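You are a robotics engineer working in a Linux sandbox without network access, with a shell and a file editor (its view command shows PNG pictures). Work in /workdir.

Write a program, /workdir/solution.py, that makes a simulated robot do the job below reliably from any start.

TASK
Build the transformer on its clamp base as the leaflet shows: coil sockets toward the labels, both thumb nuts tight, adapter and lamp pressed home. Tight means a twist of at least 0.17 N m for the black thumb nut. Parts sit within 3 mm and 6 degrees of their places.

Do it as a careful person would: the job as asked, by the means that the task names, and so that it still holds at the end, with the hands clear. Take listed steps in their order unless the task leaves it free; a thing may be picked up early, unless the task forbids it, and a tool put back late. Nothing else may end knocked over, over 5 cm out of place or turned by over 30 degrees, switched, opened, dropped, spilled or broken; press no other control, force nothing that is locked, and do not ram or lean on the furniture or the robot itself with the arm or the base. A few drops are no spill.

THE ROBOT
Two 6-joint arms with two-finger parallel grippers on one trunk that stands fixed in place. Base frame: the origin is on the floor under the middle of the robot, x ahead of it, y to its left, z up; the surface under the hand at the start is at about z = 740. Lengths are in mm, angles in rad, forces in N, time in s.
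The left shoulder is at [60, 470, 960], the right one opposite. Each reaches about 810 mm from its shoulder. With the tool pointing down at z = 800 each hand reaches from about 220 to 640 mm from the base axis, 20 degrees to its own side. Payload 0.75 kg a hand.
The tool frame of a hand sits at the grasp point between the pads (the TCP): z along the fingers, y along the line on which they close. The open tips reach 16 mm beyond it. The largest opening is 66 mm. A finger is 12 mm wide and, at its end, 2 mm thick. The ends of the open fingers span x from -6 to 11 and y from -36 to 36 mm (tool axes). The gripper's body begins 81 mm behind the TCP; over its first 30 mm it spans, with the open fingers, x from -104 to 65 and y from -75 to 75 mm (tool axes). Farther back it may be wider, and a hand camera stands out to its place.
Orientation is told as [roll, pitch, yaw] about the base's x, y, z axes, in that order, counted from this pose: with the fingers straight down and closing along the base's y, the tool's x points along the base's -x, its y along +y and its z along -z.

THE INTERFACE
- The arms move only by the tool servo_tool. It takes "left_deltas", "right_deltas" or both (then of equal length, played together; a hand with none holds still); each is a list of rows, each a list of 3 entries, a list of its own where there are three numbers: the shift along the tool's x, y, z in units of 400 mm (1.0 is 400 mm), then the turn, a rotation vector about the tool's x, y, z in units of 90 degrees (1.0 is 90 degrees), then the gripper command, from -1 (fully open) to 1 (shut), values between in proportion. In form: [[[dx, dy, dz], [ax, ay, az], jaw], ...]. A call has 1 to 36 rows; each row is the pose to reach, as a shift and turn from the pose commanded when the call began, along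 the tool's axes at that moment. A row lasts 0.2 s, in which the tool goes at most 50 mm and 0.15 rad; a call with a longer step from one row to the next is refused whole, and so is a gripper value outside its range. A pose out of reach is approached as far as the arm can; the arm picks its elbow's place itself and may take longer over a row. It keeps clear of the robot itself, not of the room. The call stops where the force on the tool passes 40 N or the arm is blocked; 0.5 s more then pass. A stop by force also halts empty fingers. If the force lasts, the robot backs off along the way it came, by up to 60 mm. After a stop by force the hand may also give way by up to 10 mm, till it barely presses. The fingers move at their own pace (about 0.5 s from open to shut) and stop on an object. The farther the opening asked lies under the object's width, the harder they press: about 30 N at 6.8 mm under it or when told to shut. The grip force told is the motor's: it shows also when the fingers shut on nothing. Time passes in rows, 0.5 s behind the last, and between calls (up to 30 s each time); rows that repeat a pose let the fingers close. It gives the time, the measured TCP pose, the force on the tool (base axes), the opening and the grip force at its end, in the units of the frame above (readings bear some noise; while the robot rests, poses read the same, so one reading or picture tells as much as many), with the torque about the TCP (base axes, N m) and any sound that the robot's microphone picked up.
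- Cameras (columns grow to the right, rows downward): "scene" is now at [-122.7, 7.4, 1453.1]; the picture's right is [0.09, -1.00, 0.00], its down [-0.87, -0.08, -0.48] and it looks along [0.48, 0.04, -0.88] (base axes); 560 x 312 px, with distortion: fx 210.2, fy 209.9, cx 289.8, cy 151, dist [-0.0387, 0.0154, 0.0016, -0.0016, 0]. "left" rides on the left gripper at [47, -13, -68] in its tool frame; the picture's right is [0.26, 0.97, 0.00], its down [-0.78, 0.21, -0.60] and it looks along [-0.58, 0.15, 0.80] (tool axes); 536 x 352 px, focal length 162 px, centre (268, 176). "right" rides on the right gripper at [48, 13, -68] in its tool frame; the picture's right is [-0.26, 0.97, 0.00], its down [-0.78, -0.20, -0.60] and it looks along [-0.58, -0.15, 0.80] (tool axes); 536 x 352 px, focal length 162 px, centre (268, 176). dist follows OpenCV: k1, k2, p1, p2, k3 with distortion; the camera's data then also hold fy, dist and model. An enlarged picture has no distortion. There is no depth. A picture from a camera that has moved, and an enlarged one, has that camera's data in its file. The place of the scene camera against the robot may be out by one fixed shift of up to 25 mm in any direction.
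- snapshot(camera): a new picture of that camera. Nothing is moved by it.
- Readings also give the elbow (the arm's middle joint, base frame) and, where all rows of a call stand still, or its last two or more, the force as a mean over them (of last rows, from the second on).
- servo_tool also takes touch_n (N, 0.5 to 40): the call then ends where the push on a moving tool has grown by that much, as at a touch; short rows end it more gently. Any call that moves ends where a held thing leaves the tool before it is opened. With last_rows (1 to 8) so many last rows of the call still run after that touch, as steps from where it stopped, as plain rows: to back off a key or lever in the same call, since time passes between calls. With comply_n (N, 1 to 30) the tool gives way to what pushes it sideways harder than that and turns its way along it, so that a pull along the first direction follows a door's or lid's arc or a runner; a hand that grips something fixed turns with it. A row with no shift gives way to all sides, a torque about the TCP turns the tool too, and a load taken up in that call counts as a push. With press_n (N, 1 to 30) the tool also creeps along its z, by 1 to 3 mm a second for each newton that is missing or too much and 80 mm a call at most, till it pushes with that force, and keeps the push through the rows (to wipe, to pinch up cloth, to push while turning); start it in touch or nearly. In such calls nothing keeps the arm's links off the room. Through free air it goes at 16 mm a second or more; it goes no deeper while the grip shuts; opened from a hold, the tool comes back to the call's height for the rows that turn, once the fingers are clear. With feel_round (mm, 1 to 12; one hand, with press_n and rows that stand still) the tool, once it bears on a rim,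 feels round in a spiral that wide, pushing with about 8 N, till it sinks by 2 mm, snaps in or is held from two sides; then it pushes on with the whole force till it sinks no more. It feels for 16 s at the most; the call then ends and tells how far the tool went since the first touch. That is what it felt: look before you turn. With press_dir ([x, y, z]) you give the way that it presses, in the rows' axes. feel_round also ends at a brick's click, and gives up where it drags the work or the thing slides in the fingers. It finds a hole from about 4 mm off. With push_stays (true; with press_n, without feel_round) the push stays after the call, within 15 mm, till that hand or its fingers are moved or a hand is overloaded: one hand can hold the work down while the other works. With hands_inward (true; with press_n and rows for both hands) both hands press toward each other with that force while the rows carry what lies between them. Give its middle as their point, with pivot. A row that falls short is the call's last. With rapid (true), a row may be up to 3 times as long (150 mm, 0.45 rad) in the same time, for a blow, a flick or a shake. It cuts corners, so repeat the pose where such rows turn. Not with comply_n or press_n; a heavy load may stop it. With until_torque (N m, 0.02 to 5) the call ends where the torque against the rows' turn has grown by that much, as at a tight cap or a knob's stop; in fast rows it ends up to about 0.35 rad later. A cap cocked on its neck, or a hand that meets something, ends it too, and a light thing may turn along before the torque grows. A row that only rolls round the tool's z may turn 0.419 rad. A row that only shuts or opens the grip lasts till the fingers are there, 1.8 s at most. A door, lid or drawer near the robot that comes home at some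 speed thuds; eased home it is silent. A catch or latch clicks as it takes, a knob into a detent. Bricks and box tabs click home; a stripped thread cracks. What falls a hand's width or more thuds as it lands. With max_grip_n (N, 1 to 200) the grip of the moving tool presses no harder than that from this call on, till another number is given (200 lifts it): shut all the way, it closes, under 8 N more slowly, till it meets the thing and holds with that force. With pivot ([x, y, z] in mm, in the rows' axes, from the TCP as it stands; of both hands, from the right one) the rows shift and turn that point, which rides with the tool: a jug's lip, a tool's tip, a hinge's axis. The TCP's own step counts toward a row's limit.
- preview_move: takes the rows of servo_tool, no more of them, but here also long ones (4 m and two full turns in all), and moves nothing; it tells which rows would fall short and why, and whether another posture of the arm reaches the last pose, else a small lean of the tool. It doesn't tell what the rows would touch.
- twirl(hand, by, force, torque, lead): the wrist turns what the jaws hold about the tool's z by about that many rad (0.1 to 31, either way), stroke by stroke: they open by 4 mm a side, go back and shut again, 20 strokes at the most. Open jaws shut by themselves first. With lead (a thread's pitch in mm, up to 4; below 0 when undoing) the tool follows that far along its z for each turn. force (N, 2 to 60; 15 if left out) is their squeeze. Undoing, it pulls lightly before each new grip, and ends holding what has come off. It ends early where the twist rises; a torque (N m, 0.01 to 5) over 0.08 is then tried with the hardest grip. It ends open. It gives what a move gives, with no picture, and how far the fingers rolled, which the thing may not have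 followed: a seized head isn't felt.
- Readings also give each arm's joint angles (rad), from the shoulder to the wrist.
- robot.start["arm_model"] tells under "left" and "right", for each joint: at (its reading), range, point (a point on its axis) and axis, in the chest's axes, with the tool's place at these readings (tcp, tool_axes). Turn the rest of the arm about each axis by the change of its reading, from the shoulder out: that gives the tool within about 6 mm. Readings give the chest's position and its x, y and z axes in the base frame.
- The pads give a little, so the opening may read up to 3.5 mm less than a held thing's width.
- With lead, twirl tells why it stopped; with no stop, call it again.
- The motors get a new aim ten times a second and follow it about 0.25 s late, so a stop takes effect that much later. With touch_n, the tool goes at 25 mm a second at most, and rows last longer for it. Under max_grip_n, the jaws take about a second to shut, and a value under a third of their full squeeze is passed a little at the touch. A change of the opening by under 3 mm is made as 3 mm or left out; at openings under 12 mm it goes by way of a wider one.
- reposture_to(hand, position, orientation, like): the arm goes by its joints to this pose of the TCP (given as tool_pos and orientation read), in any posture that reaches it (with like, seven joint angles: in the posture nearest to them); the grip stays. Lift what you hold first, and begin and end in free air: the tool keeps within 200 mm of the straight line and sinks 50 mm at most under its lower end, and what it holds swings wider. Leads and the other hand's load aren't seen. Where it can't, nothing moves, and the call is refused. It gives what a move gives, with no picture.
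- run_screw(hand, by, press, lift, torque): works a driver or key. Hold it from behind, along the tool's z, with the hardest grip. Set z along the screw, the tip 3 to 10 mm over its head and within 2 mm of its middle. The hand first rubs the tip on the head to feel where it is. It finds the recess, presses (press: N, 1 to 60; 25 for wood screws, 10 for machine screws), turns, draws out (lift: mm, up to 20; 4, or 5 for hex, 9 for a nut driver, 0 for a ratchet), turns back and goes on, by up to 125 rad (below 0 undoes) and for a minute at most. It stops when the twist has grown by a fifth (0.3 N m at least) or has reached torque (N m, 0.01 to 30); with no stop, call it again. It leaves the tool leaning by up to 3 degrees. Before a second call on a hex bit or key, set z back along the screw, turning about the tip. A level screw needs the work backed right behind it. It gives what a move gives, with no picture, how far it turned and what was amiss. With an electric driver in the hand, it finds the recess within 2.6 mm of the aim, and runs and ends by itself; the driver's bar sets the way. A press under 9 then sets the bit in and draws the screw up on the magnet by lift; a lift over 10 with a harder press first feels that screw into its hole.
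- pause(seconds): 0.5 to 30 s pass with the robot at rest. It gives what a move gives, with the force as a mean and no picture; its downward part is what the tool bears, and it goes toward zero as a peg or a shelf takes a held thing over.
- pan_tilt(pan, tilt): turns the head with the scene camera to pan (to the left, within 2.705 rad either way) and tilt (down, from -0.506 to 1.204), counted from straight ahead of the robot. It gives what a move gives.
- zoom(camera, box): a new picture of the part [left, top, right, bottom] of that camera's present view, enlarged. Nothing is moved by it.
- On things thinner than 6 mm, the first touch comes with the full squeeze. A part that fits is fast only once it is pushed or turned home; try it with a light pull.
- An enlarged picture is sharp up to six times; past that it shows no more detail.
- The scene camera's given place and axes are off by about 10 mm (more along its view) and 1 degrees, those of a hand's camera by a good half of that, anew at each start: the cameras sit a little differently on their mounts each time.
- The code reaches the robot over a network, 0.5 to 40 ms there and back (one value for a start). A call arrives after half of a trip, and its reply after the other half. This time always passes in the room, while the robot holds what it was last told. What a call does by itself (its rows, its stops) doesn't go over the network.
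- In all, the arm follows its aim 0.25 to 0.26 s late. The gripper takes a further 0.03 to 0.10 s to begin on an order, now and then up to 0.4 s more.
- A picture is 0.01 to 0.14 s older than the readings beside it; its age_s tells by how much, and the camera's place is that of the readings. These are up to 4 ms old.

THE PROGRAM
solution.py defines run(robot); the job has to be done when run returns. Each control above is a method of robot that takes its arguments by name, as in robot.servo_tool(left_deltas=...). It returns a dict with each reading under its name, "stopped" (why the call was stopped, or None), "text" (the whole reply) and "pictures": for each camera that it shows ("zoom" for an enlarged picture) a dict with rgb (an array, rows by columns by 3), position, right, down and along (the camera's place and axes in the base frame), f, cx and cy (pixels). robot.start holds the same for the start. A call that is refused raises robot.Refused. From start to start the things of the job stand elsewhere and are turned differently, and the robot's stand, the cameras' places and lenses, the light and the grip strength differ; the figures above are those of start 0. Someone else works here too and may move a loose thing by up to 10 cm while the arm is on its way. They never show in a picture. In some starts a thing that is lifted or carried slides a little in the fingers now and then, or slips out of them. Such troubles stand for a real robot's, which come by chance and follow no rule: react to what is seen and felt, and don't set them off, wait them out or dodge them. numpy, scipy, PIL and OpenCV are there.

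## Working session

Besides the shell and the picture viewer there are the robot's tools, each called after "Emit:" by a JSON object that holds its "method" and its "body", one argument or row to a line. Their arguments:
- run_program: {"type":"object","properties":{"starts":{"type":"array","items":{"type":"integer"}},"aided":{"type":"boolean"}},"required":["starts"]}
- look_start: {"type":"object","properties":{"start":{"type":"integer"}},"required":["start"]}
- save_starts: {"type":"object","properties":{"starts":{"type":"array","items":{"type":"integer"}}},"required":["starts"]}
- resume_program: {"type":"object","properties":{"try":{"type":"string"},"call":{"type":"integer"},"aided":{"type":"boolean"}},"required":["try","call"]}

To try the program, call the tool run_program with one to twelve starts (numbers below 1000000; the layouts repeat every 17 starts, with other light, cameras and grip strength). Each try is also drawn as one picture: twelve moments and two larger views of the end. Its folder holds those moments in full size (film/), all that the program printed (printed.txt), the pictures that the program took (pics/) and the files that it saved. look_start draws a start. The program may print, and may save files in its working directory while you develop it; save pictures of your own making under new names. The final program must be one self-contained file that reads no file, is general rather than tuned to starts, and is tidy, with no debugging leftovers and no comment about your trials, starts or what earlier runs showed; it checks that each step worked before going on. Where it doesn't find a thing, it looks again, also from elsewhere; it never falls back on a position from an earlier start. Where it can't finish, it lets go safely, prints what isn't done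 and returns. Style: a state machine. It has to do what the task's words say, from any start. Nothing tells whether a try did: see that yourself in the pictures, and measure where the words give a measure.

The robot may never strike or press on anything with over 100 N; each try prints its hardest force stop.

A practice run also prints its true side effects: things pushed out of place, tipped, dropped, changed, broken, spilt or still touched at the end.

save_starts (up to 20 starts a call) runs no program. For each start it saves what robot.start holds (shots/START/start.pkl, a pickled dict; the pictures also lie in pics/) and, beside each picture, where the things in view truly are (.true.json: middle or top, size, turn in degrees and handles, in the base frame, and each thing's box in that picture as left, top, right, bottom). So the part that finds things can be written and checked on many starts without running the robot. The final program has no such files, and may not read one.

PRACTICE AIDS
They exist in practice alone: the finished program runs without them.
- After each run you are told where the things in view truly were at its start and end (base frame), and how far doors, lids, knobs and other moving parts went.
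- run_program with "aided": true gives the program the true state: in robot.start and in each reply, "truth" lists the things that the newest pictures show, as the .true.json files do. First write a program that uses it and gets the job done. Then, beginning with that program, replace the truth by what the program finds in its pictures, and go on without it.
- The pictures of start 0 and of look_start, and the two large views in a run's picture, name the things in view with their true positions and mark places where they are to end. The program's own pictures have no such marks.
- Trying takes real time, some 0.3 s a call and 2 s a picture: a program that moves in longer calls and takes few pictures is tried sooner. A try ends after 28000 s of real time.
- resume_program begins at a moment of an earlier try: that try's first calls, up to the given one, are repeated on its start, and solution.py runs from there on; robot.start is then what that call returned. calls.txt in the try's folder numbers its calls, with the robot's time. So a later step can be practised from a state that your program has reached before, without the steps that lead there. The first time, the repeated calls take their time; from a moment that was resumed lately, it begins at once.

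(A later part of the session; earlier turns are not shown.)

```bash
cd /workdir && cat src/c_vision.py src/d_belief.py
```

```text
# ---------------------------------------------------------------------------
# Pictures, and fitting a shape's edges to one
# ---------------------------------------------------------------------------

WOOD_RGB = np.array([160.0, 120.0, 72.0])
PAINTS = {
    "red": lambda r, g, b: ramp(r / g, 1.7, 2.3) * ramp(r, 25, 45),
    "blue": lambda r, g, b: ramp(b / g, 1.3, 1.55) * ramp(b / r, 1.7, 2.2) * ramp(b, 25, 45),
    "navy": lambda r, g, b: ramp(b / r, 0.9, 1.2) * ramp(b / g, 0.9, 1.02) * ramp(g, 130, 100),
    "copper": lambda r, g, b: ramp(r / g, 1.3, 1.7) * ramp(g, 80, 55),
    "black": lambda r, g, b: ramp(g, 80, 55) * ramp(r / b, 1.9, 1.5) * ramp(g / r, 1.4, 1.2),
    "iron": lambda r, g, b: np.maximum(
        ramp(np.maximum(r, g), 68, 48) * ramp(r / g, 1.9, 1.5) * ramp(b / g, 1.4, 1.2),
        ramp(np.maximum(r, g) / b, 1.45, 1.25) * ramp(g / r, 1.2, 1.1) * ramp(b / r, 1.25, 1.1)
        * ramp(g, 150, 120)),
    "white": lambda r, g, b: ramp(r / b, 1.75, 1.45) * ramp(g / r, 1.2, 1.08) * ramp(r, 70, 110),
    "bulb": lambda r, g, b: ramp(r / b, 1.3, 1.5) * ramp(r / g, 1.27, 1.17) * ramp(g / r, 1.1, 1.0),
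    "wood": lambda r, g, b: (ramp(r / b, 1.5, 1.8) * ramp(r / g, 1.08, 1.2) * ramp(r / g, 1.9, 1.6)
                             * ramp(r, 45, 70)),
    "mat": lambda r, g, b: ramp(g / r, 1.1, 1.3) * ramp(g / b, 1.05, 1.2) * ramp(g, 35, 55),
    "finger": lambda r, g, b: ramp(np.maximum(np.maximum(r, g), b), 85, 60),
    "steel": lambda r, g, b: np.full_like(r, 0.6),
}


class View:
    """One picture, with colours scaled so that the board looks like WOOD_RGB."""

    def __init__(self, picture, gain=1.0):
        self.f, self.centre = picture["f"], np.array([picture["cx"], picture["cy"]]) - 0.5
        self.rgb = cv2.GaussianBlur((picture["rgb"] * gain).astype(np.float32), (0, 0), 0.7)
        self.size = np.array(self.rgb.shape[1::-1])
        axes = np.array([picture["right"], picture["down"], picture["along"]]).T
        self.told = pose(picture["position"], Rotation.from_matrix(axes).as_matrix())
        self._paints = {}

    def paint(self, name):
        if name not in self._paints:
            self._paints[name] = PAINTS[name](*cv2.split(self.rgb + 4)).astype(np.float32)
        return self._paints[name]

    def project(self, points):
        return self.f * points[..., :2] / np.maximum(points[..., 2:], 1e-3) + self.centre

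    def rays(self, pixels):
        xy = (np.asarray(pixels, float) - self.centre) / self.f
        return np.concatenate([xy, np.ones_like(xy[..., :1])], -1)

    def holds(self, pixels, border=0):
        return ((pixels >= border) & (pixels <= self.size - 1 - border)).all(-1)


def sample(image, pixels):
    pixels = np.ascontiguousarray(pixels, np.float32)
    return cv2.remap(image, pixels, None, cv2.INTER_LINEAR, borderMode=cv2.BORDER_REPLICATE)


class Outline:
    """The visible edge points of a shape at the pose T in the camera's frame.

    blockers lists (shape, pose in the camera's frame, margin) of what may hide them."""

    def __init__(self, view, shape, T, blockers=(), spacing=3.0):
        eye = inv(T)[:3, 3]
        sight = unit(eye - shape.point)
        front1, front2 = (shape.face1 * sight).sum(1), (shape.face2 * sight).sum(1)
        rim = front1 * front2 < 0
        crease = (front1 > 0.08) & (front2 > 0.08) & ~shape.smooth
        out = unit(np.cross(shape.tangent, sight))
        out *= np.where((out * shape.out).sum(1) < 0, -1, 1)[:, None]
        bulge = np.where(rim[:, None], out, shape.out) - shape.face1 - shape.face2
        local = shape.point + shape.rounding[:, None] * bulge
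        seen = apply(T, local)
        pixel = view.project(seen)
        index = np.flatnonzero((rim | crease) & (seen[:, 2] > 10) & view.holds(pixel, 3)
                               & (np.abs((shape.tangent * sight).sum(1)) < 0.97))
        run = unit(view.project(apply(T, local[index] + 0.1 * shape.tangent[index])) - pixel[index])
        cell = np.c_[pixel[index] / spacing, 4 * shape.out[index]].round()
        keep = np.sort(np.unique(cell, axis=0, return_index=True)[1])
        keep = keep[~shape.hides(eye, shape.point[index[keep]] + 0.1 * shape.out[index[keep]], -0.05)]
        self.unblocked = len(keep)
        for other, place, margin in blockers:
            back = inv(place)
            keep = keep[~other.hides(back[:3, 3], apply(back, seen[index[keep]]), margin)]
        self.index = index = index[keep]
        self.local, self.seen, self.pixel, self.run = local[index], seen[index], pixel[index], run[keep]
        self.rim, self.inside, self.outside = rim[index], shape.inside[index], shape.outside[index]
        across = self.run[:, ::-1] * (1, -1)
        outward = view.project(apply(T, self.local + 0.1 * out[index])) - self.pixel
        self.across = across * np.where((across * outward).sum(1) < 0, -1, 1)[:, None]
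        self.sharp = self.rim | (self.outside != "")
        self.slope = self.slope_along(view, T, self.across)

    def __len__(self):
        return len(self.index)

    def slope_along(self, view, T, way):
        """How far each point moves along way in the picture for a change of the pose."""
        depth = self.seen[:, 2:]
        g = np.c_[way, -(way * self.seen[:, :2] / depth).sum(1)] * view.f / depth @ T[:3, :3]
        return np.c_[g, np.cross(self.local, g)]

    def evidence(self, view, reach):
        """For each point and each offset across its edge, how well the picture shows that edge."""
        offsets = np.arange(-reach - 3, reach + 4)
        line = self.pixel[:, None] + offsets[:, None] * self.across[:, None]
        tone = sum(sample(view.rgb, line + k * self.run[:, None]) for k in (-1.5, 0, 1.5)) / 3
        step = np.linalg.norm(tone[:, 4:-2] - tone[:, 2:-4], axis=2)
        contrast = step / np.sqrt(2 * (tone[:, 4:-2] + tone[:, 2:-4]).mean(2) + 32)
        colour = np.ones_like(step)
        for name in set(self.inside) - {"steel"}:
            mine = self.inside == name
            paint = sample(view.paint(name), line[mine])
            inner, outer = np.maximum(paint[:, :-6], paint[:, 1:-5]), paint[:, 6:]
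            apart = np.where(self.sharp[mine, None], 1 - 0.5 * outer, 0.2 + 0.8 * outer)
            colour[mine] = (0.1 + 0.9 * inner) * apart
        for name in set(self.outside) - {""}:
            mine = self.outside == name
            paint = sample(view.paint(name), line[mine])
            colour[mine] *= 0.3 + 0.7 * np.maximum(paint[:, 6:], paint[:, 5:-1])
        colour[self.inside == "steel"] *= 0.6
        return step, ramp(contrast, 0.25, 1.2) * colour * view.holds(line[:, 3:-3], 1)


class Fit:
    """Fits the pose T of a shape in the camera's frame, given its covariance beforehand."""

    PIXEL_ERROR = 1.6

    def __init__(self, view, shape, T, covariance, blockers=(), search=True):
        self.view, self.shape, self.blockers = view, shape, blockers
        self.expected, self.T = T, T
        self.covariance, self.firmness = covariance, np.linalg.inv(covariance)
        self.count, self.support, self.visible = 0, 0.0, 0.0
        self.information, self.pull = np.zeros((6, 6)), np.zeros(6)
        if search:
            self._search()
        for reach, widths in ((9, (4, 3, 2)), (6, (2, 1.5, 1.1)), (4, (1.1, 0.9, 0.8))):
            if not self._refine(reach, widths):
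                break

    def _search(self):
        """Coarse to fine random search for the pose that puts the edges on likely pixels."""
        random, scatter = np.random.default_rng(0), self.covariance * 1.5
        for _ in range(4):
            edge = Outline(self.view, self.shape, self.T, self.blockers, spacing=7)
            if len(edge) < 8:
                return
            doubt = np.sqrt(np.percentile(np.einsum("ij,jk,ik->i", edge.slope, scatter, edge.slope), 75))
            if doubt < 1.5:
                return
            reach = int(min(3 * doubt + 4, 120))
            score = (edge.evidence(self.view, reach)[1] * np.where(edge.sharp, 1, 0.4)[:, None]).astype(np.float32)
            blur = max(1.0, doubt / 4)
            score = cv2.dilate(score, np.ones((1, 2 * int(blur / 1.5) + 1), np.uint8))
            score = cv2.GaussianBlur(score, (0, 1), blur, borderType=cv2.BORDER_REPLICATE)
            offset, mean = change_between(self.expected, self.T), np.zeros(6)
            rows = np.arange(len(edge))
            for count in (2500, 600, 600):
                tries = mean + random.standard_normal((count, 6)) @ np.linalg.cholesky(scatter).T
                tries[0] = mean
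                at = np.clip(tries @ edge.slope.T + reach + 0.5, 0, 2 * reach).astype(int)
                cost = np.einsum("ij,jk,ik->i", tries + offset, self.firmness, tries + offset)
                mean = tries[np.argmax(score[rows, at].mean(1) - 0.003 * cost)]
                scatter = scatter * 0.3
            scatter = scatter * 0.16 / 0.3 ** 3
            self.T = nudge(self.T, mean)

    def _refine(self, reach, widths):
        edge = Outline(self.view, self.shape, self.T, self.blockers)
        if len(edge) < 8:
            self.count, self.support = 0, 0.0
            return False
        step, score = edge.evidence(self.view, reach + 1)
        before, at, after = step[:, :-2], step[:, 1:-1], step[:, 2:]
        strength = (at >= before) * (at > after) * score[:, 1:-1]
        bend = np.minimum(before - 2 * at + after, -1e-6)
        place = np.arange(-reach, reach + 1) + np.clip(0.5 * (before - after) / bend, -0.5, 0.5)
        trust = np.where(edge.sharp, 1, 0.35) / self.PIXEL_ERROR ** 2
        offset, move = change_between(self.expected, self.T), np.zeros(6)
        for width in np.repeat(widths, 2):
            likely = strength * np.exp(-0.5 * ((place - (edge.slope @ move)[:, None]) / width) ** 2)
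            total = likely.sum(1)
            found = (likely * place).sum(1) / (total + 1e-9)
            weight = total / (total + 0.15)
            weighted = edge.slope.T * weight * trust / max(1, width)
            self.information = weighted @ edge.slope
            move = np.linalg.solve(self.information + self.firmness, weighted @ found - self.firmness @ offset)
        self.T = nudge(self.T, move)
        self.pull = (self.information + self.firmness) @ change_between(self.expected, self.T)
        self.edge, self.weight, self.miss = edge, weight, found - edge.slope @ move
        self.count = float(weight.sum())
        self.support = float(np.average(weight, weights=trust))
        self.visible = len(edge) / edge.unblocked
        return True


# ---------------------------------------------------------------------------
# What the robot believes: a tree of poses under one Kalman filter
# ---------------------------------------------------------------------------

class Belief:
    def __init__(self):
        self.nodes, self.covariance = [], np.zeros((0, 0))

    def add(self, node, covariance):
        self.nodes.append(node)
        self.covariance = np.pad(self.covariance, (0, 6))
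        self.covariance[-6:, -6:] = covariance
        return slice(len(self.covariance) - 6, len(self.covariance))

    def slope(self, node):
        """How a node's pose, in world axes, follows the filter's state."""
        J = np.zeros((6, len(self.covariance)))
        while node:
            J[:, node.slot] = node.slope()
            node = node.parent
        return J

    def link(self, origin, node):
        """The pose of node as seen from origin, its slope and its covariance."""
        H = adjoint(inv(node.place)) @ (self.slope(node) - self.slope(origin))
        covariance = H @ self.covariance @ H.T + spread(0.01, 0.005)
        return (inv(origin.place) if origin else np.eye(4)) @ node.place, H, covariance

    def correct(self, H, information, pull, floor):
        """Takes in a fit; floor is the error that no number of edge points removes."""
        soften = np.linalg.inv(np.eye(6) + information @ floor)
        information, pull = soften @ information, soften @ pull
        cross = self.covariance @ H.T
        gain = cross @ np.linalg.inv(np.eye(6) + information @ H @ cross)
        self.covariance -= gain @ information @ cross.T
        self.covariance = (self.covariance + self.covariance.T) / 2
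        change = gain @ pull
        for node in self.nodes:
            node.shift(change[node.slot])


class Node:
    """A pose, given in the frame of its parent."""

    def __init__(self, belief, parent, local, covariance):
        self.belief, self.parent, self.local = belief, parent, local
        self.slot = belief.add(self, covariance)

    @property
    def place(self):
        return self.parent.place @ self.local if self.parent else self.local

    def slope(self):
        return adjoint(self.place)

    def shift(self, change):
        self.local = nudge(self.local, change)

    def doubt(self, covariance):
        self.belief.covariance[self.slot, self.slot] += covariance

    def fade(self, kept, covariance):
        """Lets the node's pose relax toward its parent's, and renews its scatter."""
        self.local = nudge(np.eye(4), kept * change_between(np.eye(4), self.local))
        self.belief.covariance[self.slot] *= kept
        self.belief.covariance[:, self.slot] *= kept
        self.doubt((1 - kept ** 2) * covariance)

    def hang_on(self, parent):
        """Changes the parent and keeps the place."""
        self.local, H, _ = self.belief.link(parent, self)
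        self.parent = parent
        P = self.belief.covariance
        P[self.slot] = H @ P
        P[:, self.slot] = P @ H.T

    def put(self, parent, local, covariance):
        """Starts afresh from a new pose."""
        self.fade(0, covariance)
        self.parent, self.local = parent, local


class Thing(Node):
    def __init__(self, belief, name, kind):
        super().__init__(belief, None, np.eye(4), spread(1, 1))
        self.name, self.kind, self.known = name, kind, False

    @property
    def shape(self):
        return self.kind.shape

    @property
    def middle(self):
        return apply(self.place, self.shape.middle)
```

```bash
cd /workdir && cat src/e_arm.py
```

```text
# ---------------------------------------------------------------------------
# Kinematics, for whole arrays of postures at once
# ---------------------------------------------------------------------------

SHOULDERS = {"left": np.array([60.0, 470.0, 960.0]), "right": np.array([60.0, -470.0, 960.0])}
UPPER_ARM, ELBOW_SET, FOREARM, HAND_LENGTH = np.hypot(60, 300), np.arctan2(60, 300), 300.0, 199.7
TOOL_IN_WRIST, TOOL_DOWN = rot_y(90 * DEG), rot_y(np.pi)
LOWEST = np.array([-2.0, -1.5, 0.42, -2.9, 0.22, -2.95])
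HIGHEST = np.array([2.0, 1.15, 2.95, 2.9, 2.0, 2.95])


def spin(axis, angles):
    i, j = (axis + 1) % 3, (axis + 2) % 3
    R = np.zeros(np.shape(angles) + (3, 3))
    R[..., axis, axis] = 1
    R[..., i, i] = R[..., j, j] = np.cos(angles)
    R[..., j, i] = np.sin(angles)
    R[..., i, j] = -R[..., j, i]
    return R


def chain(q):
    """Tool pose, elbow, wrist and joint axes, from the shoulder."""
    q = np.moveaxis(np.asarray(q, float), -1, 0)
    waist = spin(2, q[0])
    elbow = waist @ spin(1, q[1]) @ np.array([60.0, 0, 300])
    forearm = waist @ spin(1, q[1] + q[2] - 90 * DEG)
    wrist = elbow + FOREARM * forearm[..., 0]
    pitched = forearm @ spin(0, q[3]) @ spin(1, q[4])
    T = np.zeros(q.shape[1:] + (4, 4))
    T[..., :3, :3] = pitched @ spin(0, q[5]) @ TOOL_IN_WRIST
    T[..., :3, 3], T[..., 3, 3] = wrist + HAND_LENGTH * pitched[..., 0], 1
    axes = [waist[..., 2], waist[..., 1], waist[..., 1], forearm[..., 0], pitched[..., 1], pitched[..., 0]]
    return T, elbow, wrist, np.stack(axes, -2)


def forward(q):
    return chain(q)[0]


def jacobian(q):
    """Change of the tool's pose, along its own axes, per change of each joint."""
    T, elbow, wrist, axes = chain(q)
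    levers = T[:3, 3] - np.array([np.zeros(3), np.zeros(3), elbow, wrist, wrist, wrist])
    return np.hstack([np.cross(axes, levers) @ T[:3, :3], axes @ T[:3, :3]]).T


def inverse(T):
    """Joint angles with the elbow up and the wrist bent forward; a stretched arm if out of reach."""
    wrist = T[..., :3, 3] - HAND_LENGTH * T[..., :3, 2]
    out, up = np.hypot(wrist[..., 0], wrist[..., 1]), wrist[..., 2]
    cosine = (out ** 2 + up ** 2 - UPPER_ARM ** 2 - FOREARM ** 2) / (2 * UPPER_ARM * FOREARM)
    bend = np.arccos(np.clip(cosine, -1, 0.99))
    waist = np.arctan2(wrist[..., 1], wrist[..., 0])
    lift = np.arctan2(out, up) - np.arctan2(FOREARM * np.sin(bend), UPPER_ARM + FOREARM * np.cos(bend))
    M = np.swapaxes(spin(2, waist) @ spin(1, lift + bend - 90 * DEG), -1, -2) @ T[..., :3, :3] @ TOOL_IN_WRIST.T
    return np.stack([waist, lift - ELBOW_SET, bend + ELBOW_SET, np.arctan2(M[..., 1, 0], -M[..., 2, 0]),
                     np.arccos(np.clip(M[..., 0, 0], -1, 1)), np.arctan2(M[..., 0, 1], M[..., 0, 2])], -1)


def strain(q):
    """A cost that rises toward the limits of the joints and is infinite near them."""
    spare = np.minimum(q - LOWEST, HIGHEST - q) - (0, 0.03, 0.1, 0.1, 0.08, 0.1)
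    cost = (ramp(spare, 0.35, 0) ** 2).sum(-1) + 0.04 * q[..., 3] ** 2
    return np.where((spare > 0).all(-1), cost, np.inf)


def blend(A, B, part):
    return nudge(A, part * change_between(A, B))


# ---------------------------------------------------------------------------
# Driving an arm
# ---------------------------------------------------------------------------

class Setback(Exception):
    """A step has not worked; the job may go on after a fresh look."""


class Linkage(Node):
    """The joints: their readings, and the offsets by which the true angles differ."""

    def __init__(self, belief, root, read):
        self.belief, self.parent, self.read, self.offsets = belief, root, read, np.zeros(6)
        self.slot = belief.add(self, np.diag([0.015, 0.02, 0.02, 0.03, 0.03, 0.03]) ** 2)

    @property
    def local(self):
        return forward(self.read + self.offsets)

    def slope(self):
        return adjoint(self.place) @ jacobian(self.read + self.offsets)

    def shift(self, change):
        self.offsets = self.offsets + change


class Drive:
    """How far the aim must lead each soft joint: its sag, plus its friction in the way it moves.

    Sag and friction grow with the load; a small Kalman filter per joint learns the rest."""

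    STIFFNESS = np.array([100.0, 265, 227, 60, 100, 20])  # N m / rad
    FRICTION = np.array([3.0, 3.5, 5.0, 3.0, 4.5, 3.0]) / 1000
    DRIFT = np.diag([0.003, 0.001]) ** 2

    def __init__(self):
        self.learned, self.covariance = np.zeros((6, 2)), np.tile(2 * self.DRIFT, (6, 1, 1))

    def lead(self, q, way, push):
        """push is the force in N that the tool is to exert."""
        T, elbow, wrist, _ = chain(q)
        out = np.array([np.hypot(*wrist[:2]), np.hypot(*(wrist - elbow)[:2])]) / 500
        bend = jacobian(q)[:3].T @ (push @ T[:3, :3]) / 1000 / self.STIFFNESS
        sag = np.r_[0, -0.008 * out[0], -0.008 * out[1], 0, 0, 0] + bend
        friction = self.FRICTION + np.r_[0, 0.017 * out[0], 0.004 * out[1], 0, 0, 0]
        return sag + self.learned[:, 0] + way * (friction + self.learned[:, 1])

    def learn(self, way, shortfall, distance):
        """Returns the part of the joints' shortfall that is real, not rounding of the encoders."""
        self.covariance += self.DRIFT * (0.01 + min(distance / 200, 1))
        H = np.c_[np.abs(way), way]
        cross = np.einsum("jab,jb->ja", self.covariance, H)
        gain = cross / ((cross * H).sum(1) + 0.0009 ** 2)[:, None]
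        self.learned += gain * shortfall[:, None]
        self.learned[:, 1] = np.clip(self.learned[:, 1], -0.6 * self.FRICTION - (0, 0.004, 0, 0, 0, 0), 0.007)
        self.covariance -= gain[:, :, None] * cross[:, None, :]
        return (gain * H).sum(1) * shortfall


class Arm:
    CAMERAS = {
        "left": pose((47.4, -12.5, -68), Rotation.from_euler("ZX", (75.16, -36.63), degrees=True).as_matrix()),
        "right": pose((47.3, 12.5, -67.8), Rotation.from_euler("ZX", (104.84, -36.62), degrees=True).as_matrix())}
    SLACK = spread(0.7, 0.2)
    ENCODER_STEP = 0.0023

    def __init__(self, robot, side, belief):
        self.robot, self.side = robot, side
        self.root = Node(belief, None, pose(SHOULDERS[side]), spread((3, 3, 4), 0.3))
        self.joints = Linkage(belief, self.root, self.reading(robot.start))
        self.tool = Node(belief, self.joints, np.eye(4), self.SLACK)
        self.camera = Node(belief, self.tool, self.CAMERAS[side], spread(5, 0.5))
        self.drive, self.push, self.way = Drive(), np.zeros(3), np.zeros(6)
        self.goal = self.joints.read
        self.aim = self.goal + self.drive.lead(self.goal, self.way, self.push)
        self.jaw, self.opening, self.load, self.reply = FULL_OPENING, robot.start[side + "_gripper_width"], None, robot.start

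    @property
    def place(self):
        return self.tool.place

    @property
    def posture(self):
        return self.joints.read + self.joints.offsets

    def reading(self, reply):
        """The joint readings, refined by the finer reading of the tool's pose."""
        mirror = -1 if self.side == "left" else 1
        q = np.delete(reply[self.side + "_joint angles"], 2) * (mirror, 1, 1, mirror, 1, mirror)
        told = pose(reply[self.side + "_tool_pos"] - SHOULDERS[self.side],
                    Rotation.from_euler("xyz", reply[self.side + "_orientation"]).as_matrix() @ TOOL_DOWN)
        weights = np.array([0.004] * 3 + [1.0] * 3)
        J, miss = jacobian(q) * weights[:, None], change_between(forward(q), told) * weights
        return q + np.linalg.solve(J.T @ J + np.eye(6), J.T @ miss)

    def posture_for(self, T):
        return inverse(inv(self.root.place) @ T @ inv(self.tool.local))

    def place_at(self, q):
        return self.root.place @ forward(q) @ self.tool.local

    def send(self, aims, jaws=None, **options):
        """Plays one row for each aim, split into as many rows and calls as the servo needs."""
        rows, last = [], self.aim
        for aim, jaw in zip(aims, jaws or [self.jaw] * len(aims)):
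            step = change_between(forward(last), forward(aim))
            pure_roll = norm(step[:5] * (1, 1, 1, 200, 200)) < 1e-6
            count = int(max(norm(step[:3]) / 47, norm(step[3:]) / (0.41 if pure_roll else 0.142))) + 1
            rows += [(last + (aim - last) * (k + 1) / count, jaw) for k in range(count)]
            last = aim
        while rows:
            origin, deltas = forward(self.aim), []
            while rows and len(deltas) < 36 and not (deltas and norm(deltas[-1][1]) > 1.7):
                self.aim, self.jaw = rows.pop(0)
                step = change_between(origin, forward(self.aim))
                deltas.append([list(step[:3] / 400), list(step[3:] / (90 * DEG)), 1 - 2 * self.jaw / FULL_OPENING])
            self.reply = self.robot.servo_tool(**{self.side + "_deltas": deltas}, **options)
            self.opening = self.reply[self.side + "_gripper_width"]
            if self.reply["stopped"]:
                self.aim = self.goal = self.reading(self.reply)
                self.note(self.aim)
                raise Setback(f"the {self.side} arm was stopped: {self.reply['stopped']}")
        return self.reading(self.reply)

    def note(self, read):
        distance = norm((read - self.joints.read) * (500, 500, 300, 200, 200, 100))
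        self.tool.fade(np.exp(-(distance + min(distance, 3)) / 150), self.SLACK)
        self.joints.read = read

    def follow(self, postures, free=True, dwell=0):
        """Goes through the postures, a row for each. A move that is not free may meet resistance."""
        start = last = self.joints.read if free else self.goal
        aims, way = [], np.zeros(6)
        for goal in np.asarray(postures) - self.joints.offsets:
            moving = np.abs(goal - last) > 0.0003
            way, last = np.where(moving, np.sign(goal - last), way), np.where(moving, goal, last)
            aims.append(goal + self.drive.lead(goal, way, self.push))
        read = self.send(aims + aims[-1:] * dwell)
        self.goal, self.way = goal, way
        if free:
            real = self.drive.learn(way, goal - read, norm((goal - start) * (500, 500, 300, 200, 200, 100)))
            read = np.clip(np.where(way, goal - real, start), read - 0.6 * self.ENCODER_STEP, read + 0.6 * self.ENCODER_STEP)
        self.note(read)

    def travel(self, waypoints):
        """Goes along straight lines in joint space, easing in and out of each."""
        postures, last = [], self.posture
        for q in waypoints:
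            along_way = forward(np.linspace(last, q, 8))
            steps = np.array([change_between(a, b) for a, b in zip(along_way, along_way[1:])])
            rows = max(np.linalg.norm(steps[:, :3], axis=1).sum() / 34, np.linalg.norm(steps[:, 3:], axis=1).sum() / 0.115,
                       np.abs(q - last).max() / 0.14)
            speed = np.minimum(np.minimum(np.arange(int(rows) + 3) + 1, np.arange(int(rows) + 3)[::-1] + 0.7), 3)
            postures += [last + (q - last) * part for part in speed.cumsum() / speed.sum()]
            last = q
        self.follow(postures, dwell=1)

    def slide(self, T, pace=10.0, free=True, dwell=0):
        """Takes the tool straight to T at pace mm a row."""
        start = self.place if free else self.place_at(self.goal + self.joints.offsets)
        step = change_between(start, T)
        count = int(max(norm(step[:3]), 120 * norm(step[3:])) / pace) + 1
        postures = np.array([self.posture_for(blend(start, T, (k + 1) / count)) for k in range(count)])
        beyond = np.maximum(LOWEST - postures, postures - HIGHEST).max() > 0.07
        if beyond or np.abs(np.diff(postures, axis=0, prepend=[self.posture])).max() > 1:
            raise Setback(f"the {self.side} arm cannot reach")
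        self.follow(postures, free, dwell)

    def settle(self, T, within=0.6, pace=10.0):
        for _ in range(5):
            miss = change_between(self.place, T)
            if norm(miss[:3]) < within and norm(miss[3:]) < within / 50:
                break
            self.slide(T, pace, dwell=1)

    def set_jaw(self, opening, **options):
        """Opens or shuts the fingers while the joints rest in the middle of their friction."""
        self.way, self.goal = np.zeros(6), self.joints.read
        aim = self.goal + self.drive.lead(self.goal, self.way, self.push)
        opening = float(np.clip(opening, 0, FULL_OPENING))
        read = self.send([aim] * 3, [self.jaw, opening, opening], **options)
        self.note(np.clip(self.goal, read - 0.6 * self.ENCODER_STEP, read + 0.6 * self.ENCODER_STEP))
```

```bash
cd /workdir && cat src/f_plan.py tmp/tplan.py
```

```text
# ---------------------------------------------------------------------------
# Free space, as a map of heights
# ---------------------------------------------------------------------------

class Ground:
    """The height of the table and the things on it, for each square mm."""

    CORNER, SIZE = np.array([100, -620]), np.array([800, 1280])
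    ROBOT_PLATFORM = 165, 835.0

    def __init__(self, things):
        self.heights = np.full(self.SIZE, TABLE_TOP, np.float32)
        self.heights[:self.ROBOT_PLATFORM[0] - self.CORNER[0]] = self.ROBOT_PLATFORM[1]
        for thing in things:
            for solid in thing.shape.solids:
                self._raise(solid, thing.place)

    def _raise(self, solid, T):
        corners = self.cell(apply(T, solid.corners))
        (x0, y0), (x1, y1) = corners.min(0), corners.max(0) + 1
        x, y = np.arange(x0, x1)[:, None] + self.CORNER[0], np.arange(y0, y1) + self.CORNER[1]
        top, bottom = np.inf, -np.inf
        for a, b, c, d in solid.planes @ inv(T):
            level = -(a * x + b * y + d) / (max(c, 1e-6) if c >= 0 else min(c, -1e-6))
            top, bottom = (np.minimum(top, level), bottom) if c >= 0 else (top, np.maximum(bottom, level))
        patch = self.heights[x0:x1, y0:y1]
        np.maximum(patch, np.where(top > bottom, top, 0), out=patch)

    def cell(self, points):
        return np.clip((points[..., :2] - self.CORNER + 0.5).astype(np.int32), 0, self.SIZE - 1)

    def under(self, points):
        cell = self.cell(points)
        return self.heights[cell[..., 0], cell[..., 1]]

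    def settle(self, kind, T):
        """The pose in which a thing dropped at T comes to rest, and whether it lies flat there."""
        for _ in range(3):
            points, centre = apply(T, kind.skin), apply(T, kind.balance)
            floor = self.under(points)
            if np.ptp(floor) < 0.5 and _ == 0:
                return shifted(T, UP * (floor - points[:, 2]).max()), True
            levers = np.c_[np.ones(len(points)), (points - centre)[:, :2]]
            lift, a, b = linprog([1, 0, 0], -levers, points[:, 2] - floor, bounds=[(None, None)] + [(-0.15, 0.15)] * 2).x
            T = pose(centre + lift * UP, turn((b, -a, 0))) @ pose(-centre) @ T
        return T, False


class Space(Ground):
    """The ground grown by several margins, to test points for the room they have."""

    ROOMS = np.array([1, 3, 6, 9, 12, 18, 36, 48, 60, 72])

    def __init__(self, things):
        super().__init__(things)
        grown, layers = self.heights, []
        cross, square = (cv2.getStructuringElement(shape, (3, 3)) for shape in (cv2.MORPH_CROSS, cv2.MORPH_RECT))
        for room in range(1, self.ROOMS[-1] + 1):
            grown = cv2.dilate(grown, square) + 1 if room % 3 == 1 else np.maximum(cv2.dilate(grown, cross), grown + 1)
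            if room in self.ROOMS:
                layers.append((grown * 16).astype(np.int16))
        self.layers = np.stack(layers).ravel()

    def cramped(self, points, room, wider=0):
        """Which points have less than their room; wider goes that many layers further."""
        layer = np.clip(np.searchsorted(self.ROOMS, room) + wider, 0, len(self.ROOMS) - 1)
        cell = self.cell(points)
        return self.layers[(layer * self.SIZE[0] + cell[..., 0]) * self.SIZE[1] + cell[..., 1]] > 16 * points[..., 2]


def carried(T, points):
    """The points of a body at each of the poses T."""
    return points.astype(np.float32) @ np.swapaxes(T[:, :3, :3], 1, 2).astype(np.float32) + T[:, None, :3, 3].astype(np.float32)


def body(arm, q, opening):
    """Points on the hand and along the forearm for each of the postures, and the room they need."""
    T, elbow, wrist, _ = chain(q)
    skin, room = hand_skin(arm.side, 2 * round(opening / 2 + 0.3))
    hand = carried(arm.root.place @ T, np.vstack([skin, [(0, 0, -150), (0, 0, -175)]]))
    forearm = apply(arm.root.place, wrist[:, None] + np.linspace(0, 1, 8)[:, None] * (elbow - wrist)[:, None])
    return np.concatenate([hand, forearm.astype(np.float32)], 1), np.r_[room, 36, 36, np.full(8, 48)]


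def posture_costs(space, arm, T, opening, lift):
    """What it costs to stand at each tool pose and to rise from it by lift; infinite if that cannot be."""
    q, raised = arm.posture_for(T), T.copy()
    raised[:, 2, 3] += lift
    above = arm.posture_for(raised)
    cost = np.maximum(strain(q), strain(above)) + np.where(np.abs(q - above).max(1) < 0.7, 0, np.inf)
    possible = np.flatnonzero(np.isfinite(cost))
    for batch in np.array_split(possible, len(possible) // 1000 + 1):
        points, room = body(arm, q[batch], opening)
        hit = space.cramped(points, room).any(1)
        cost[batch[hit]] = np.inf
        points = points[~hit]
        cost[batch[~hit]] += 0.1 * np.sqrt(space.cramped(points, room, 1).sum(1)) + 0.04 * np.sqrt(space.cramped(points, room, 2).sum(1))
    return cost


# ---------------------------------------------------------------------------
# Paths through free space
# ---------------------------------------------------------------------------

def raised(arm, q, height):
    """The posture with the hand higher up, drawn in toward the shoulder where it must be."""
    T = shifted(forward(q), height * UP)
    wrist = T[:3, 3] - HAND_LENGTH * T[:3, 2]
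    limit = np.sqrt(max(max(585, norm(chain(q)[2])) ** 2 - wrist[2] ** 2, 1))
    T[:2, 3] -= unit(wrist[:2]) * max(norm(wrist[:2]) - limit, 0)
    return np.clip(inverse(T), np.minimum(LOWEST, q), np.maximum(HIGHEST, q))


def plan_path(space, arm, goal):
    """Waypoints from the arm's posture to goal that keep the hand and its load clear."""
    start = arm.posture
    load = apply(arm.load.local, arm.load.kind.skin) if arm.load else np.zeros((0, 3))

    def crowding(a, b):
        """For postures from a to b: whether the arm is cramped, and whether it is near anything."""
        q = np.linspace(a, b, int(norm((b - a) * (600, 600, 450, 230, 230, 120)) / 6) + 2)
        points, room = body(arm, q, arm.opening)
        points = np.concatenate([points, carried(arm.root.place @ forward(q), load)], 1)
        room = np.r_[room, np.ones(len(load))]
        return space.cramped(points, room, -1).any(1), space.cramped(points, np.maximum(room + 6, 12)).any(1)

    def exits(q):
        """Lists of waypoints that lead from q into the open."""
        found = [] if crowding(q, q)[1][0] else [[q]]
        way = [q]
        for height in (25, 55, 95, 145, 205):
            way = way + [raised(arm, q, height)]
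            hit, near = crowding(way[-2], way[-1])
            if hit[2:].any():
                break
            if not near[-1]:
                straight = not crowding(q, way[-1])[0][2:].any() and height < 60
                found.append([q, way[-1]] if straight else [q, way[1], way[-1]] if len(way) < 5 else [q, way[2], way[-1]])
        return found

    def length(way):
        return sum(norm((b - a) * (500, 500, 300, 200, 200, 120)) + 40 for a, b in zip(way, way[1:]))

    pairs = sorted(itertools.product(exits(start), exits(goal)), key=lambda p: length(p[0] + p[1][::-1]))
    random = np.random.default_rng(0)
    for out, into in pairs:
        if not crowding(out[-1], into[-1])[1].any():
            return out[1:] + into[::-1]
    for attempt in range(300 if pairs else 0):
        out, into = pairs[random.integers(len(pairs))]
        detour = random.normal((0, -0.3, 0.15, 0, 0, 0), (0.2, 0.25, 0.25, 0.4, 0.4, 0.5)) * (0.5 + attempt / 100)
        via = np.clip((out[-1] + into[-1]) / 2 + detour, LOWEST + 0.1, HIGHEST - 0.1)
        if not crowding(out[-1], via)[1].any() and not crowding(via, into[-1])[1].any():
            return out[1:] + [via] + into[::-1]
    raise Setback(f"no free path for the {arm.side} arm")


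# ---------------------------------------------------------------------------
# Choosing a grasp, and where to set a part down if one grasp cannot do it all
# ---------------------------------------------------------------------------

GRASP_PLAY, RELEASE_PLAY = 10.0, 6.0


class Grasps:
    """All the ways to hold a kind of part: tool poses in the part's frame."""

    def __init__(self, kind):
        rows = []
        for point, axis, width, cost in kind.grips:
            first = unit(np.cross(axis, UP if abs(axis[2]) < 0.5 else X_AXIS))
            for angle, side, depth in itertools.product(np.arange(48) * 7.5 * DEG, SIDES, (6.5, 3.0)):
                z, y = turn(angle * axis) @ first, side * axis
                R = np.c_[np.cross(y, z), y, z]
                rows.append((pose(point + R @ (depth * UP - FINGERTIP), R), point, width, cost + (6.5 - depth) / 7))
        self.kind, self._usable = kind, {}
        self.tool, self.point, self.width, self.cost = map(np.array, zip(*rows))

    def usable(self, up):
        """The grasps that can be taken from above while the part's direction up is up, and their costs."""
        key = tuple(np.round(up, 2) + 0.0)
        if key not in self._usable:
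            axis, upright = self.tool[:, :3, 1], -self.tool[:, :3, 2] @ up
            index = np.flatnonzero((np.abs(axis @ up) < 0.5) & (upright > 0.2))
            index = index[[self._fits(i, up) for i in index]] if len(index) else index
            twist = (np.cross(self.kind.balance - self.point[index], up) * axis[index]).sum(1) * self.kind.weight
            cost = self.cost[index] + 0.7 * (1 - upright[index]) + (twist / 70) ** 2 + 4 * (axis[index] @ up) ** 2
            self._usable[key] = index, cost
        return self._usable[key]

    def _fits(self, i, up):
        skin, room = hand_skin("left", self.width[i])
        points = apply(self.tool[i], skin)
        rise = unit(up - (up @ self.tool[i, :3, 1]) * self.tool[i, :3, 1])
        points = np.vstack([points + height * rise for height in (0, 15, 35)])
        near = np.linalg.norm(points - self.kind.shape.middle, axis=1) < self.kind.shape.radius + 6
        return (self.kind.shape.gap(points[near]) > np.tile(np.where(room > 3, 5, -0.1), 3)[near]).all()


grasps_of = functools.lru_cache(Grasps)


def hold_costs(space, arms, kind, places, play, lift, wanted=None):
    """Costs, for each place, of each pair of an arm and a grasp."""
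    grasps = grasps_of(kind)
    usable = [grasps.usable(T[2, :3]) for T in places]
    at = np.concatenate([np.full(len(index), k) for k, (index, _) in enumerate(usable)])
    index, own = (np.concatenate(column) for column in zip(*usable))
    costs = np.full((len(places), len(arms), len(grasps.tool)), np.inf, np.float32)
    for (a, arm), width in itertools.product(enumerate(arms), set(grasps.width)):
        some = (grasps.width[index] == width) & (True if wanted is None else wanted[a, index])
        T = np.asarray(places)[at[some]] @ grasps.tool[index[some]]
        costs[at[some], a, index[some]] = own[some] + posture_costs(space, arm, T, width + play, lift)
    return costs


def nearest_twin(kind, R, to):
    """The turn R or one that looks the same, whichever tips the part least from the turn to."""
    return max((R @ twin for twin in kind.twins), key=lambda other: other[2] @ to[2] + 0.01 * np.trace(other.T @ to))


def resting_places(space, kind, turns):
    """Poses in which the part can be set down on free patches of the board."""
    free = (np.abs(space.heights - BOARD_TOP) < 0.3).astype(np.uint8)
    room = cv2.distanceTransform(free, cv2.DIST_L2, 3)[::5, ::5]
    cells = np.stack(np.indices(room.shape), -1) * 5 + space.CORNER
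    farthest = np.max([np.linalg.norm(cells - shoulder[:2], axis=2) for shoulder in SHOULDERS.values()], 0)
    merit = np.where(room > 12, np.minimum(room, 45) - farthest / 6, -np.inf)
    places = []
    for _ in range(14):
        if not np.isfinite(merit.max()):
            break
        spot = cells[np.unravel_index(merit.argmax(), merit.shape)]
        merit[np.linalg.norm(cells - spot, axis=2) < 22 + len(places) / len(turns) / 3] = -np.inf
        for R, yaw in itertools.product(turns, np.arange(18) * 20 * DEG):
            R = rot_z(yaw) @ R
            T = pose(np.r_[spot - (R @ kind.shape.middle)[:2], BOARD_TOP - (kind.skin @ R[2]).min()], R)
            skin = apply(T, kind.skin)
            if space.under(skin).min() > BOARD_TOP - 1 and not space.cramped(skin * (1, 1, 0) + (BOARD_TOP + 7) * UP, 6).any():
                places.append(T)
    return places


class Transfer:
    """One pick and place: who takes the part how, and where it goes (None: to its goal)."""

    def __init__(self, arm, grasp, width, rest, twin):
        self.arm, self.grasp, self.width, self.rest, self.twin = arm, grasp, width, rest, twin


def plan_transfer(space, arms, step):
    """The first transfer of the cheapest chain that brings the step's part to its goal."""
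    kind, now, regrasp = step.part.kind, step.part.place, 2.5
    grasps = grasps_of(kind)
    taking = hold_costs(space, arms, kind, [now], GRASP_PLAY, 40)[0] + step.grudges(grasps, arms)
    goals = [step.goal @ pose(rotation=twin) for twin in kind.twins]
    ending = hold_costs(space, arms, kind, goals, RELEASE_PLAY, step.depth + 14)
    ending += np.array([step.awkwardness(goal @ grasps.tool) for goal in goals])[:, None]
    to_go = ending.min(0)
    total = taking + to_go
    a, g = np.unravel_index(total.argmin(), total.shape)
    best, transfer = total[a, g], Transfer(arms[a], grasps.tool[g], grasps.width[g], None, kind.twins[ending[:, a, g].argmin()])
    if best < taking.min() + to_go.min() + regrasp or np.isinf(taking.min() + to_go.min()):
        return transfer if np.isfinite(best) else None

    turns = [nearest_twin(kind, R, now[:3, :3]) for R in kind.rests]
    nearest = max(range(len(turns)), key=lambda k: turns[k][2] @ now[2, :3])
    for chosen, wanted in (([turns[k] for k in {0, nearest}], np.isfinite(taking) | np.isfinite(to_go)), (turns, None)):
        places = resting_places(space, kind, chosen)
        if not places:
            continue
        holding = hold_costs(space, arms, kind, places, GRASP_PLAY, 40, wanted)
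        onward = to_go
        for _ in range(1 if wanted is not None else 3):
            from_place = (holding + onward).min((1, 2)) + regrasp
            setting_down = holding + from_place[:, None, None]
            onward = np.minimum(to_go, setting_down.min(0))
        total = taking + setting_down
        p, a, g = np.unravel_index(total.argmin(), total.shape)
        if total[p, a, g] < best:
            return Transfer(arms[a], grasps.tool[g], grasps.width[g], places[p], None)
        if np.isfinite(best):
            return transfer
    return None
import time,json,pickle,sys
for f in 'a_geom b_parts c_vision d_belief e_arm f_plan'.split(): exec(compile(open(f'/workdir/src/{f}.py').read(),f,'exec'))
np.set_printoptions(precision=2,suppress=True,linewidth=200)
class Step:
    def __init__(s,part,base,off,depth): s.part,s.depth=part,depth; s.goal=base.place@pose(off)
    def grudges(s,g,a): return 0
    def awkwardness(s,T):
        if s.part.kind is NUT: lean=np.arccos(np.clip(-T[:,2,2],-1,1))/DEG; return np.where(lean<16,lean/5,np.inf)
        return np.zeros(len(T))
NAMES={'horseshoe core':CORE,'iron yoke':YOKE,'clamp bar':BAR,'blue coil':BLUE_COIL,'red coil':RED_COIL,'black thumb nut':NUT,'coax adapter':ADAPTER,'white lamp module':LAMP,'clamp base':BASE,'transformer kit board':BOARD,'transformer leaflet':LEAFLET}
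def layout(s,flip=1):
    st=pickle.load(open(f'shots/{s}/start.pkl','rb')); rb=type('R',(),dict(start=st)); B=Belief(); arms=[Arm(rb,h,B) for h in('left','right')]
    th=[]
    for t in json.load(open(f'shots/{s}/pics/000_scene.true.json'))['things']:
        if t['name'] not in NAMES: continue
        k=NAMES[t['name']]; x=Thing(B,t['name'],k); R=rot_z(t['yaw']*DEG)@(rot_x(flip*90*DEG) if t['tilt']>45 else LEVEL)
        x.local=pose(t['centre']-R@k.shape.middle,R); th.append(x)
        if k is BOARD: x.local[2,3]=749
        if k is BASE: x.local[2,3]=749
    G=Ground([t for t in th if t.kind is BOARD])
    for t in th:
        if t.kind not in (BOARD,BASE,LEAFLET) and not (t.kind is ADAPTER and t.local[2,2]>.9): t.local=G.settle(t.kind,t.local)[0]
    return arms,th
if __name__=='__main__':
  for s in map(int,sys.argv[2:]):
    arms,th=layout(s,int(sys.argv[1])); get=lambda k:[t for t in th if t.kind is k]; base=get(BASE)[0]; nuts=sorted(get(NUT),key=lambda t:-t.place[1,3])
    steps=[Step(get(CORE)[0],base,(0,0,47),19),Step(get(BLUE_COIL)[0],base,(-35,0,54),50),Step(get(RED_COIL)[0],base,(35,0,54),50),Step(get(YOKE)[0],base,(0,0,92),0),Step(get(BAR)[0],base,(0,0,108),25),Step(nuts[0],base,(-82,0,121),15),Step(nuts[1],base,(82,0,121),15),Step(get(ADAPTER)[0],base,(-35,-36.5,65.5),15),Step(get(LAMP)[0],base,(35,-36.5,65.5),15)]
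    out=[];t0=time.time()
    for st in steps:
        txt=st.part.name.split()[-1][:4]+':'
        for k in range(4):
            sp=Space([t for t in th if t is not st.part]); tr=plan_transfer(sp,arms,st)
            if tr is None: txt+='FAIL'; break
            A=st.part.place@tr.grasp; st.part.local=tr.rest if tr.rest is not None else st.goal@pose(rotation=tr.twin); Z=st.part.place@tr.grasp
            f=lambda T:'%d%s'%(np.arccos(min(1,-T[2,2]))/DEG,'^' if T[2,0]>.05 else 'v' if T[2,0]<-.05 else '')
            txt+=tr.arm.side[0].upper()+f(A)+'>'+f(Z)+' '
            if tr.rest is None: break
        st.part.local=st.goal; out.append(txt)
    print(s,round(time.time()-t0),'s',' '.join(out),flush=True)
```

```bash
cd /workdir && cat tools.py exp/base.py tmp/hdr.py; ls runs pics start0/pics shots/0 shots/0/pics
```

```text
import cv2,numpy as np,sys
def sheet(files,out,cols=2,scale=1.0,label=True):
    ims=[]
    for f in files:
        im=cv2.imread(f) if isinstance(f,str) else f
        if scale!=1: im=cv2.resize(im,None,fx=scale,fy=scale,interpolation=cv2.INTER_CUBIC if scale>1 else cv2.INTER_AREA)
        if label and isinstance(f,str): cv2.putText(im,f.split('/')[-1][:-4],(4,14),0,0.45,(0,255,255),1)
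        ims.append(im)
    h=max(i.shape[0] for i in ims); w=max(i.shape[1] for i in ims)
    rows=(len(ims)+cols-1)//cols
    S=np.zeros((rows*h,cols*w,3),np.uint8)
    for k,i in enumerate(ims):
        S[k//cols*h:k//cols*h+i.shape[0],k%cols*w:k%cols*w+i.shape[1]]=i
    cv2.imwrite(out,S)
if __name__=='__main__':
    sheet(sys.argv[4:],sys.argv[1],int(sys.argv[2]),float(sys.argv[3]))
import pickle,glob
def pics(run,tag=None):
    log=pickle.load(open(glob.glob(f'/workdir/runs/{run}*/log.pkl')[0],'rb'))
    return [(i,k.get('tag'),p) for i,(n,k,r,t) in enumerate(log) if i for p in r.get('pictures',{}).values() if tag is None or k.get('tag') in tag]
def show(run,tag,cols=3,scale=1.0):
    ims=[]
    for i,t,p in pics(run,tag):
        im=p['rgb'][...,::-1].copy(); cv2.putText(im,f'{i} {t}',(4,14),0,0.5,(0,255,255),1); ims.append(im)
    sheet(ims,'/workdir/tmp/a.png',cols,scale)
def draw(view,fits,scale=1.5,label=''):
    im=cv2.resize(np.clip(view.rgb,0,255).astype(np.uint8)[...,::-1],None,fx=scale,fy=scale,interpolation=cv2.INTER_CUBIC).copy()
    for f in fits:
        if not hasattr(f,'edge'): continue
        P=view.project(f.edge.local@f.T[:3,:3].T+f.T[:3,3])
        for p,w in zip(P,f.weight):
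            x,y=((p+.5)*scale-.5).round().astype(int)
            cv2.rectangle(im,(x,y),(x+1,y+1),(0,255,0) if w>.5 else (255,0,255),-1)
    cv2.putText(im,label,(4,14),0,0.5,(0,255,255),1)
    return im
import numpy as np, cv2, pickle, time, os
from scipy.spatial.transform import Rotation as Rot
R0=np.diag([-1.,1,-1])
def T_(R=np.eye(3),p=(0,0,0)):
    T=np.eye(4);T[:3,:3]=R;T[:3,3]=p;return T
def rv(v): return Rot.from_rotvec(v).as_matrix()
def Rx(a): return rv([a,0,0])
def Ry(a): return rv([0,a,0])
def Rz(a): return rv([0,0,a])
def read(r,h): return T_(Rot.from_euler('xyz',r[h+'_orientation']).as_matrix()@R0,r[h+'_tool_pos'])
class Log:
    def __init__(s,robot): s.r=robot; s.start=robot.start; s.Refused=robot.Refused; s.log=[('start',{},robot.start,0)]; s.tag=None
    def __getattr__(s,n):
        def f(**k):
            t=time.time(); r=getattr(s.r,n)(**k); s.log.append((n,dict(k,tag=s.tag),r,time.time()-t)); return r
        return f
    def save(s): pickle.dump(s.log,open('log.pkl','wb'))
class Arm:
    def __init__(s,rb,h): s.rb=rb;s.h=h;s.cmd=read(rb.start,h);s.jaw=-1;s.last=rb.start
    def go(s,T,jaw=None,step=35,rot=0.12,hold=0,**k):
        if jaw is not None: s.jaw=jaw
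        D=np.linalg.inv(s.cmd)@T; v=Rot.from_matrix(D[:3,:3]).as_rotvec(); p=D[:3,3]
        n=int(max(1,np.ceil(np.linalg.norm(p)/step),np.ceil(np.linalg.norm(v)/rot)))
        if n+hold>36:
            s.go(s.cmd@T_(rv(v/2),p/2),None,step,rot,**k); return s.go(T,None,step,rot,hold,**k)
        rows=[[list(p*min(1,(i+1)/n)/400),list(v*min(1,(i+1)/n)/(np.pi/2)),s.jaw] for i in range(n+hold)]
        s.last=s.rb.servo_tool(**{s.h+'_deltas':rows},**k); s.cmd=T.copy(); return s.last
def down(p,yaw=0,pitch=0,roll=0): return T_(Rz(yaw)@Ry(-pitch)@Rx(roll)@R0,p)
def proj(p,X):
    d=np.array(X)-p['position']; z=d@p['along']
    return p['cx']+p['f']*(d@p['right'])/z, p['cy']+p['f']*(d@p['down'])/z
def zoom_at(rb,cam,pic,X,k):
    u,v=proj(pic,X); H,W=pic['rgb'].shape[:2]; w=W/k/2;h=H/k/2
    u=np.clip(u,w,W-w);v=np.clip(v,h,H-h)
    return rb.zoom(camera=cam,box=[u-w,v-h,u+w,v+h])
def mount(st,h):
    p=st['pictures'][h]; C=T_(np.array([p['right'],p['down'],p['along']]).T,p['position']); return np.linalg.inv(read(st,h))@C
def look(rb,a,X,k):
    C=read(a.last,a.h)@mount(rb.start,a.h); p=dict(rb.start['pictures'][a.h],position=C[:3,3],right=C[:3,0],down=C[:3,1],along=C[:3,2])
    return zoom_at(rb,a.h,p,X,k)
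import sys,time,pickle,glob; sys.path.insert(0,'/workdir')
for f in ('src/a_geom.py','src/c_vision.py','tmp/shapes0.py'): exec(open('/workdir/'+f).read())
from tools import *
np.set_printoptions(precision=2,suppress=True,linewidth=200)
R0=np.diag([-1.,1,-1])
def read(r,h): return pose(r[h+'_tool_pos'],Rotation.from_euler('xyz',r[h+'_orientation']).as_matrix()@R0)
def load(run): return pickle.load(open(glob.glob(f'/workdir/runs/{run}*/log.pkl')[0],'rb'))
def reading(log,i):
    while 'left_tool_pos' not in log[i][2]: i-=1
    return log[i][2]
def gain_of(p):
    im=p['rgb'].reshape(-1,3).astype(float)+1; R,G,B=im.T
    w=(R>1.18*G)&(G>1.35*B)&(R<1.6*G)&(G>60)
    return WOOD_RGB/np.median(im[w],0) if w.sum()>3000 else np.ones(3)
def bundle(name,items,keys,iters=5,prior=2.0):
    # items: dict(v,T,C,bl)
    for it in range(iters):
        sh=mk(name); per=[mk(name,**{k:DIM[name][k]+1e-3}) for k in keys]
        H=np.eye(len(keys))/prior**2; g=np.zeros(len(keys)); sup=[]
        for m in items:
            f=Fit(m['v'],sh,m['T'],m['C'],m['bl'],search=it==0); m['f']=f; m['T']=f.T; sup.append(f.support)
            if f.support<0.3: continue
            e=f.edge
            Jd=np.array([((p.point[e.index]-sh.point[e.index])/1e-3*e.slope[:,:3]).sum(1) if len(p.point)==len(sh.point) else np.zeros(len(e)) for p in per]).T
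            J=np.c_[e.slope,Jd]; w=f.weight*np.where(e.sharp,1,.35)/1.6**2
            A=(J.T*w)@J; b=(J.T*w)@f.miss; A[:6,:6]+=f.firmness
            K=np.linalg.solve(A[:6,:6],A[:6,6:]); H+=A[6:,6:]-A[6:,:6]@K; g+=b[6:]-K.T@b[:6]
        d=np.linalg.solve(H,g)
        for k,x in zip(keys,d): DIM[name][k]+=1.3*x
    sd=np.sqrt(np.diag(np.linalg.inv(H)))
    print(name,'support',np.mean(sup).round(2),np.min(sup).round(2),' '.join(f'{k}={DIM[name][k]:.2f}({s:.2f})' for k,s in zip(keys,sd)))
def item(log,i,cam,Tw,sd=(12,2.5)):
    p=list(log[i][2]['pictures'].values())[0]; v=View(p,gain_of(p)); T=inv(v.told)@Tw; A=adjoint(inv(T)); r=reading(log,i)
    bl=[] if cam=='scene' else [(hand(r[cam+'_gripper_width']),inv(v.told)@read(r,cam),4)]
    return dict(v=v,T=T,C=A@spread(*sd)@A.T,bl=bl,i=i,cam=cam,r=r,Tw=Tw)
pics:

runs:
002_start1
003_start0
004_start0
005_start0
006_start14
007_start10
007_start3
007_start7
008_start0
008_start4
008_start8
009_start0
009_start4

shots/0:
pics
start.pkl

shots/0/pics:
000_left.json
000_left.png
000_left.true.json
000_right.json
000_right.png
000_right.true.json
000_scene.json
000_scene.png
000_scene.true.json

start0/pics:
000_left.json
000_left.png
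000_right.json
000_right.png
000_scene.json
000_scene.png
```

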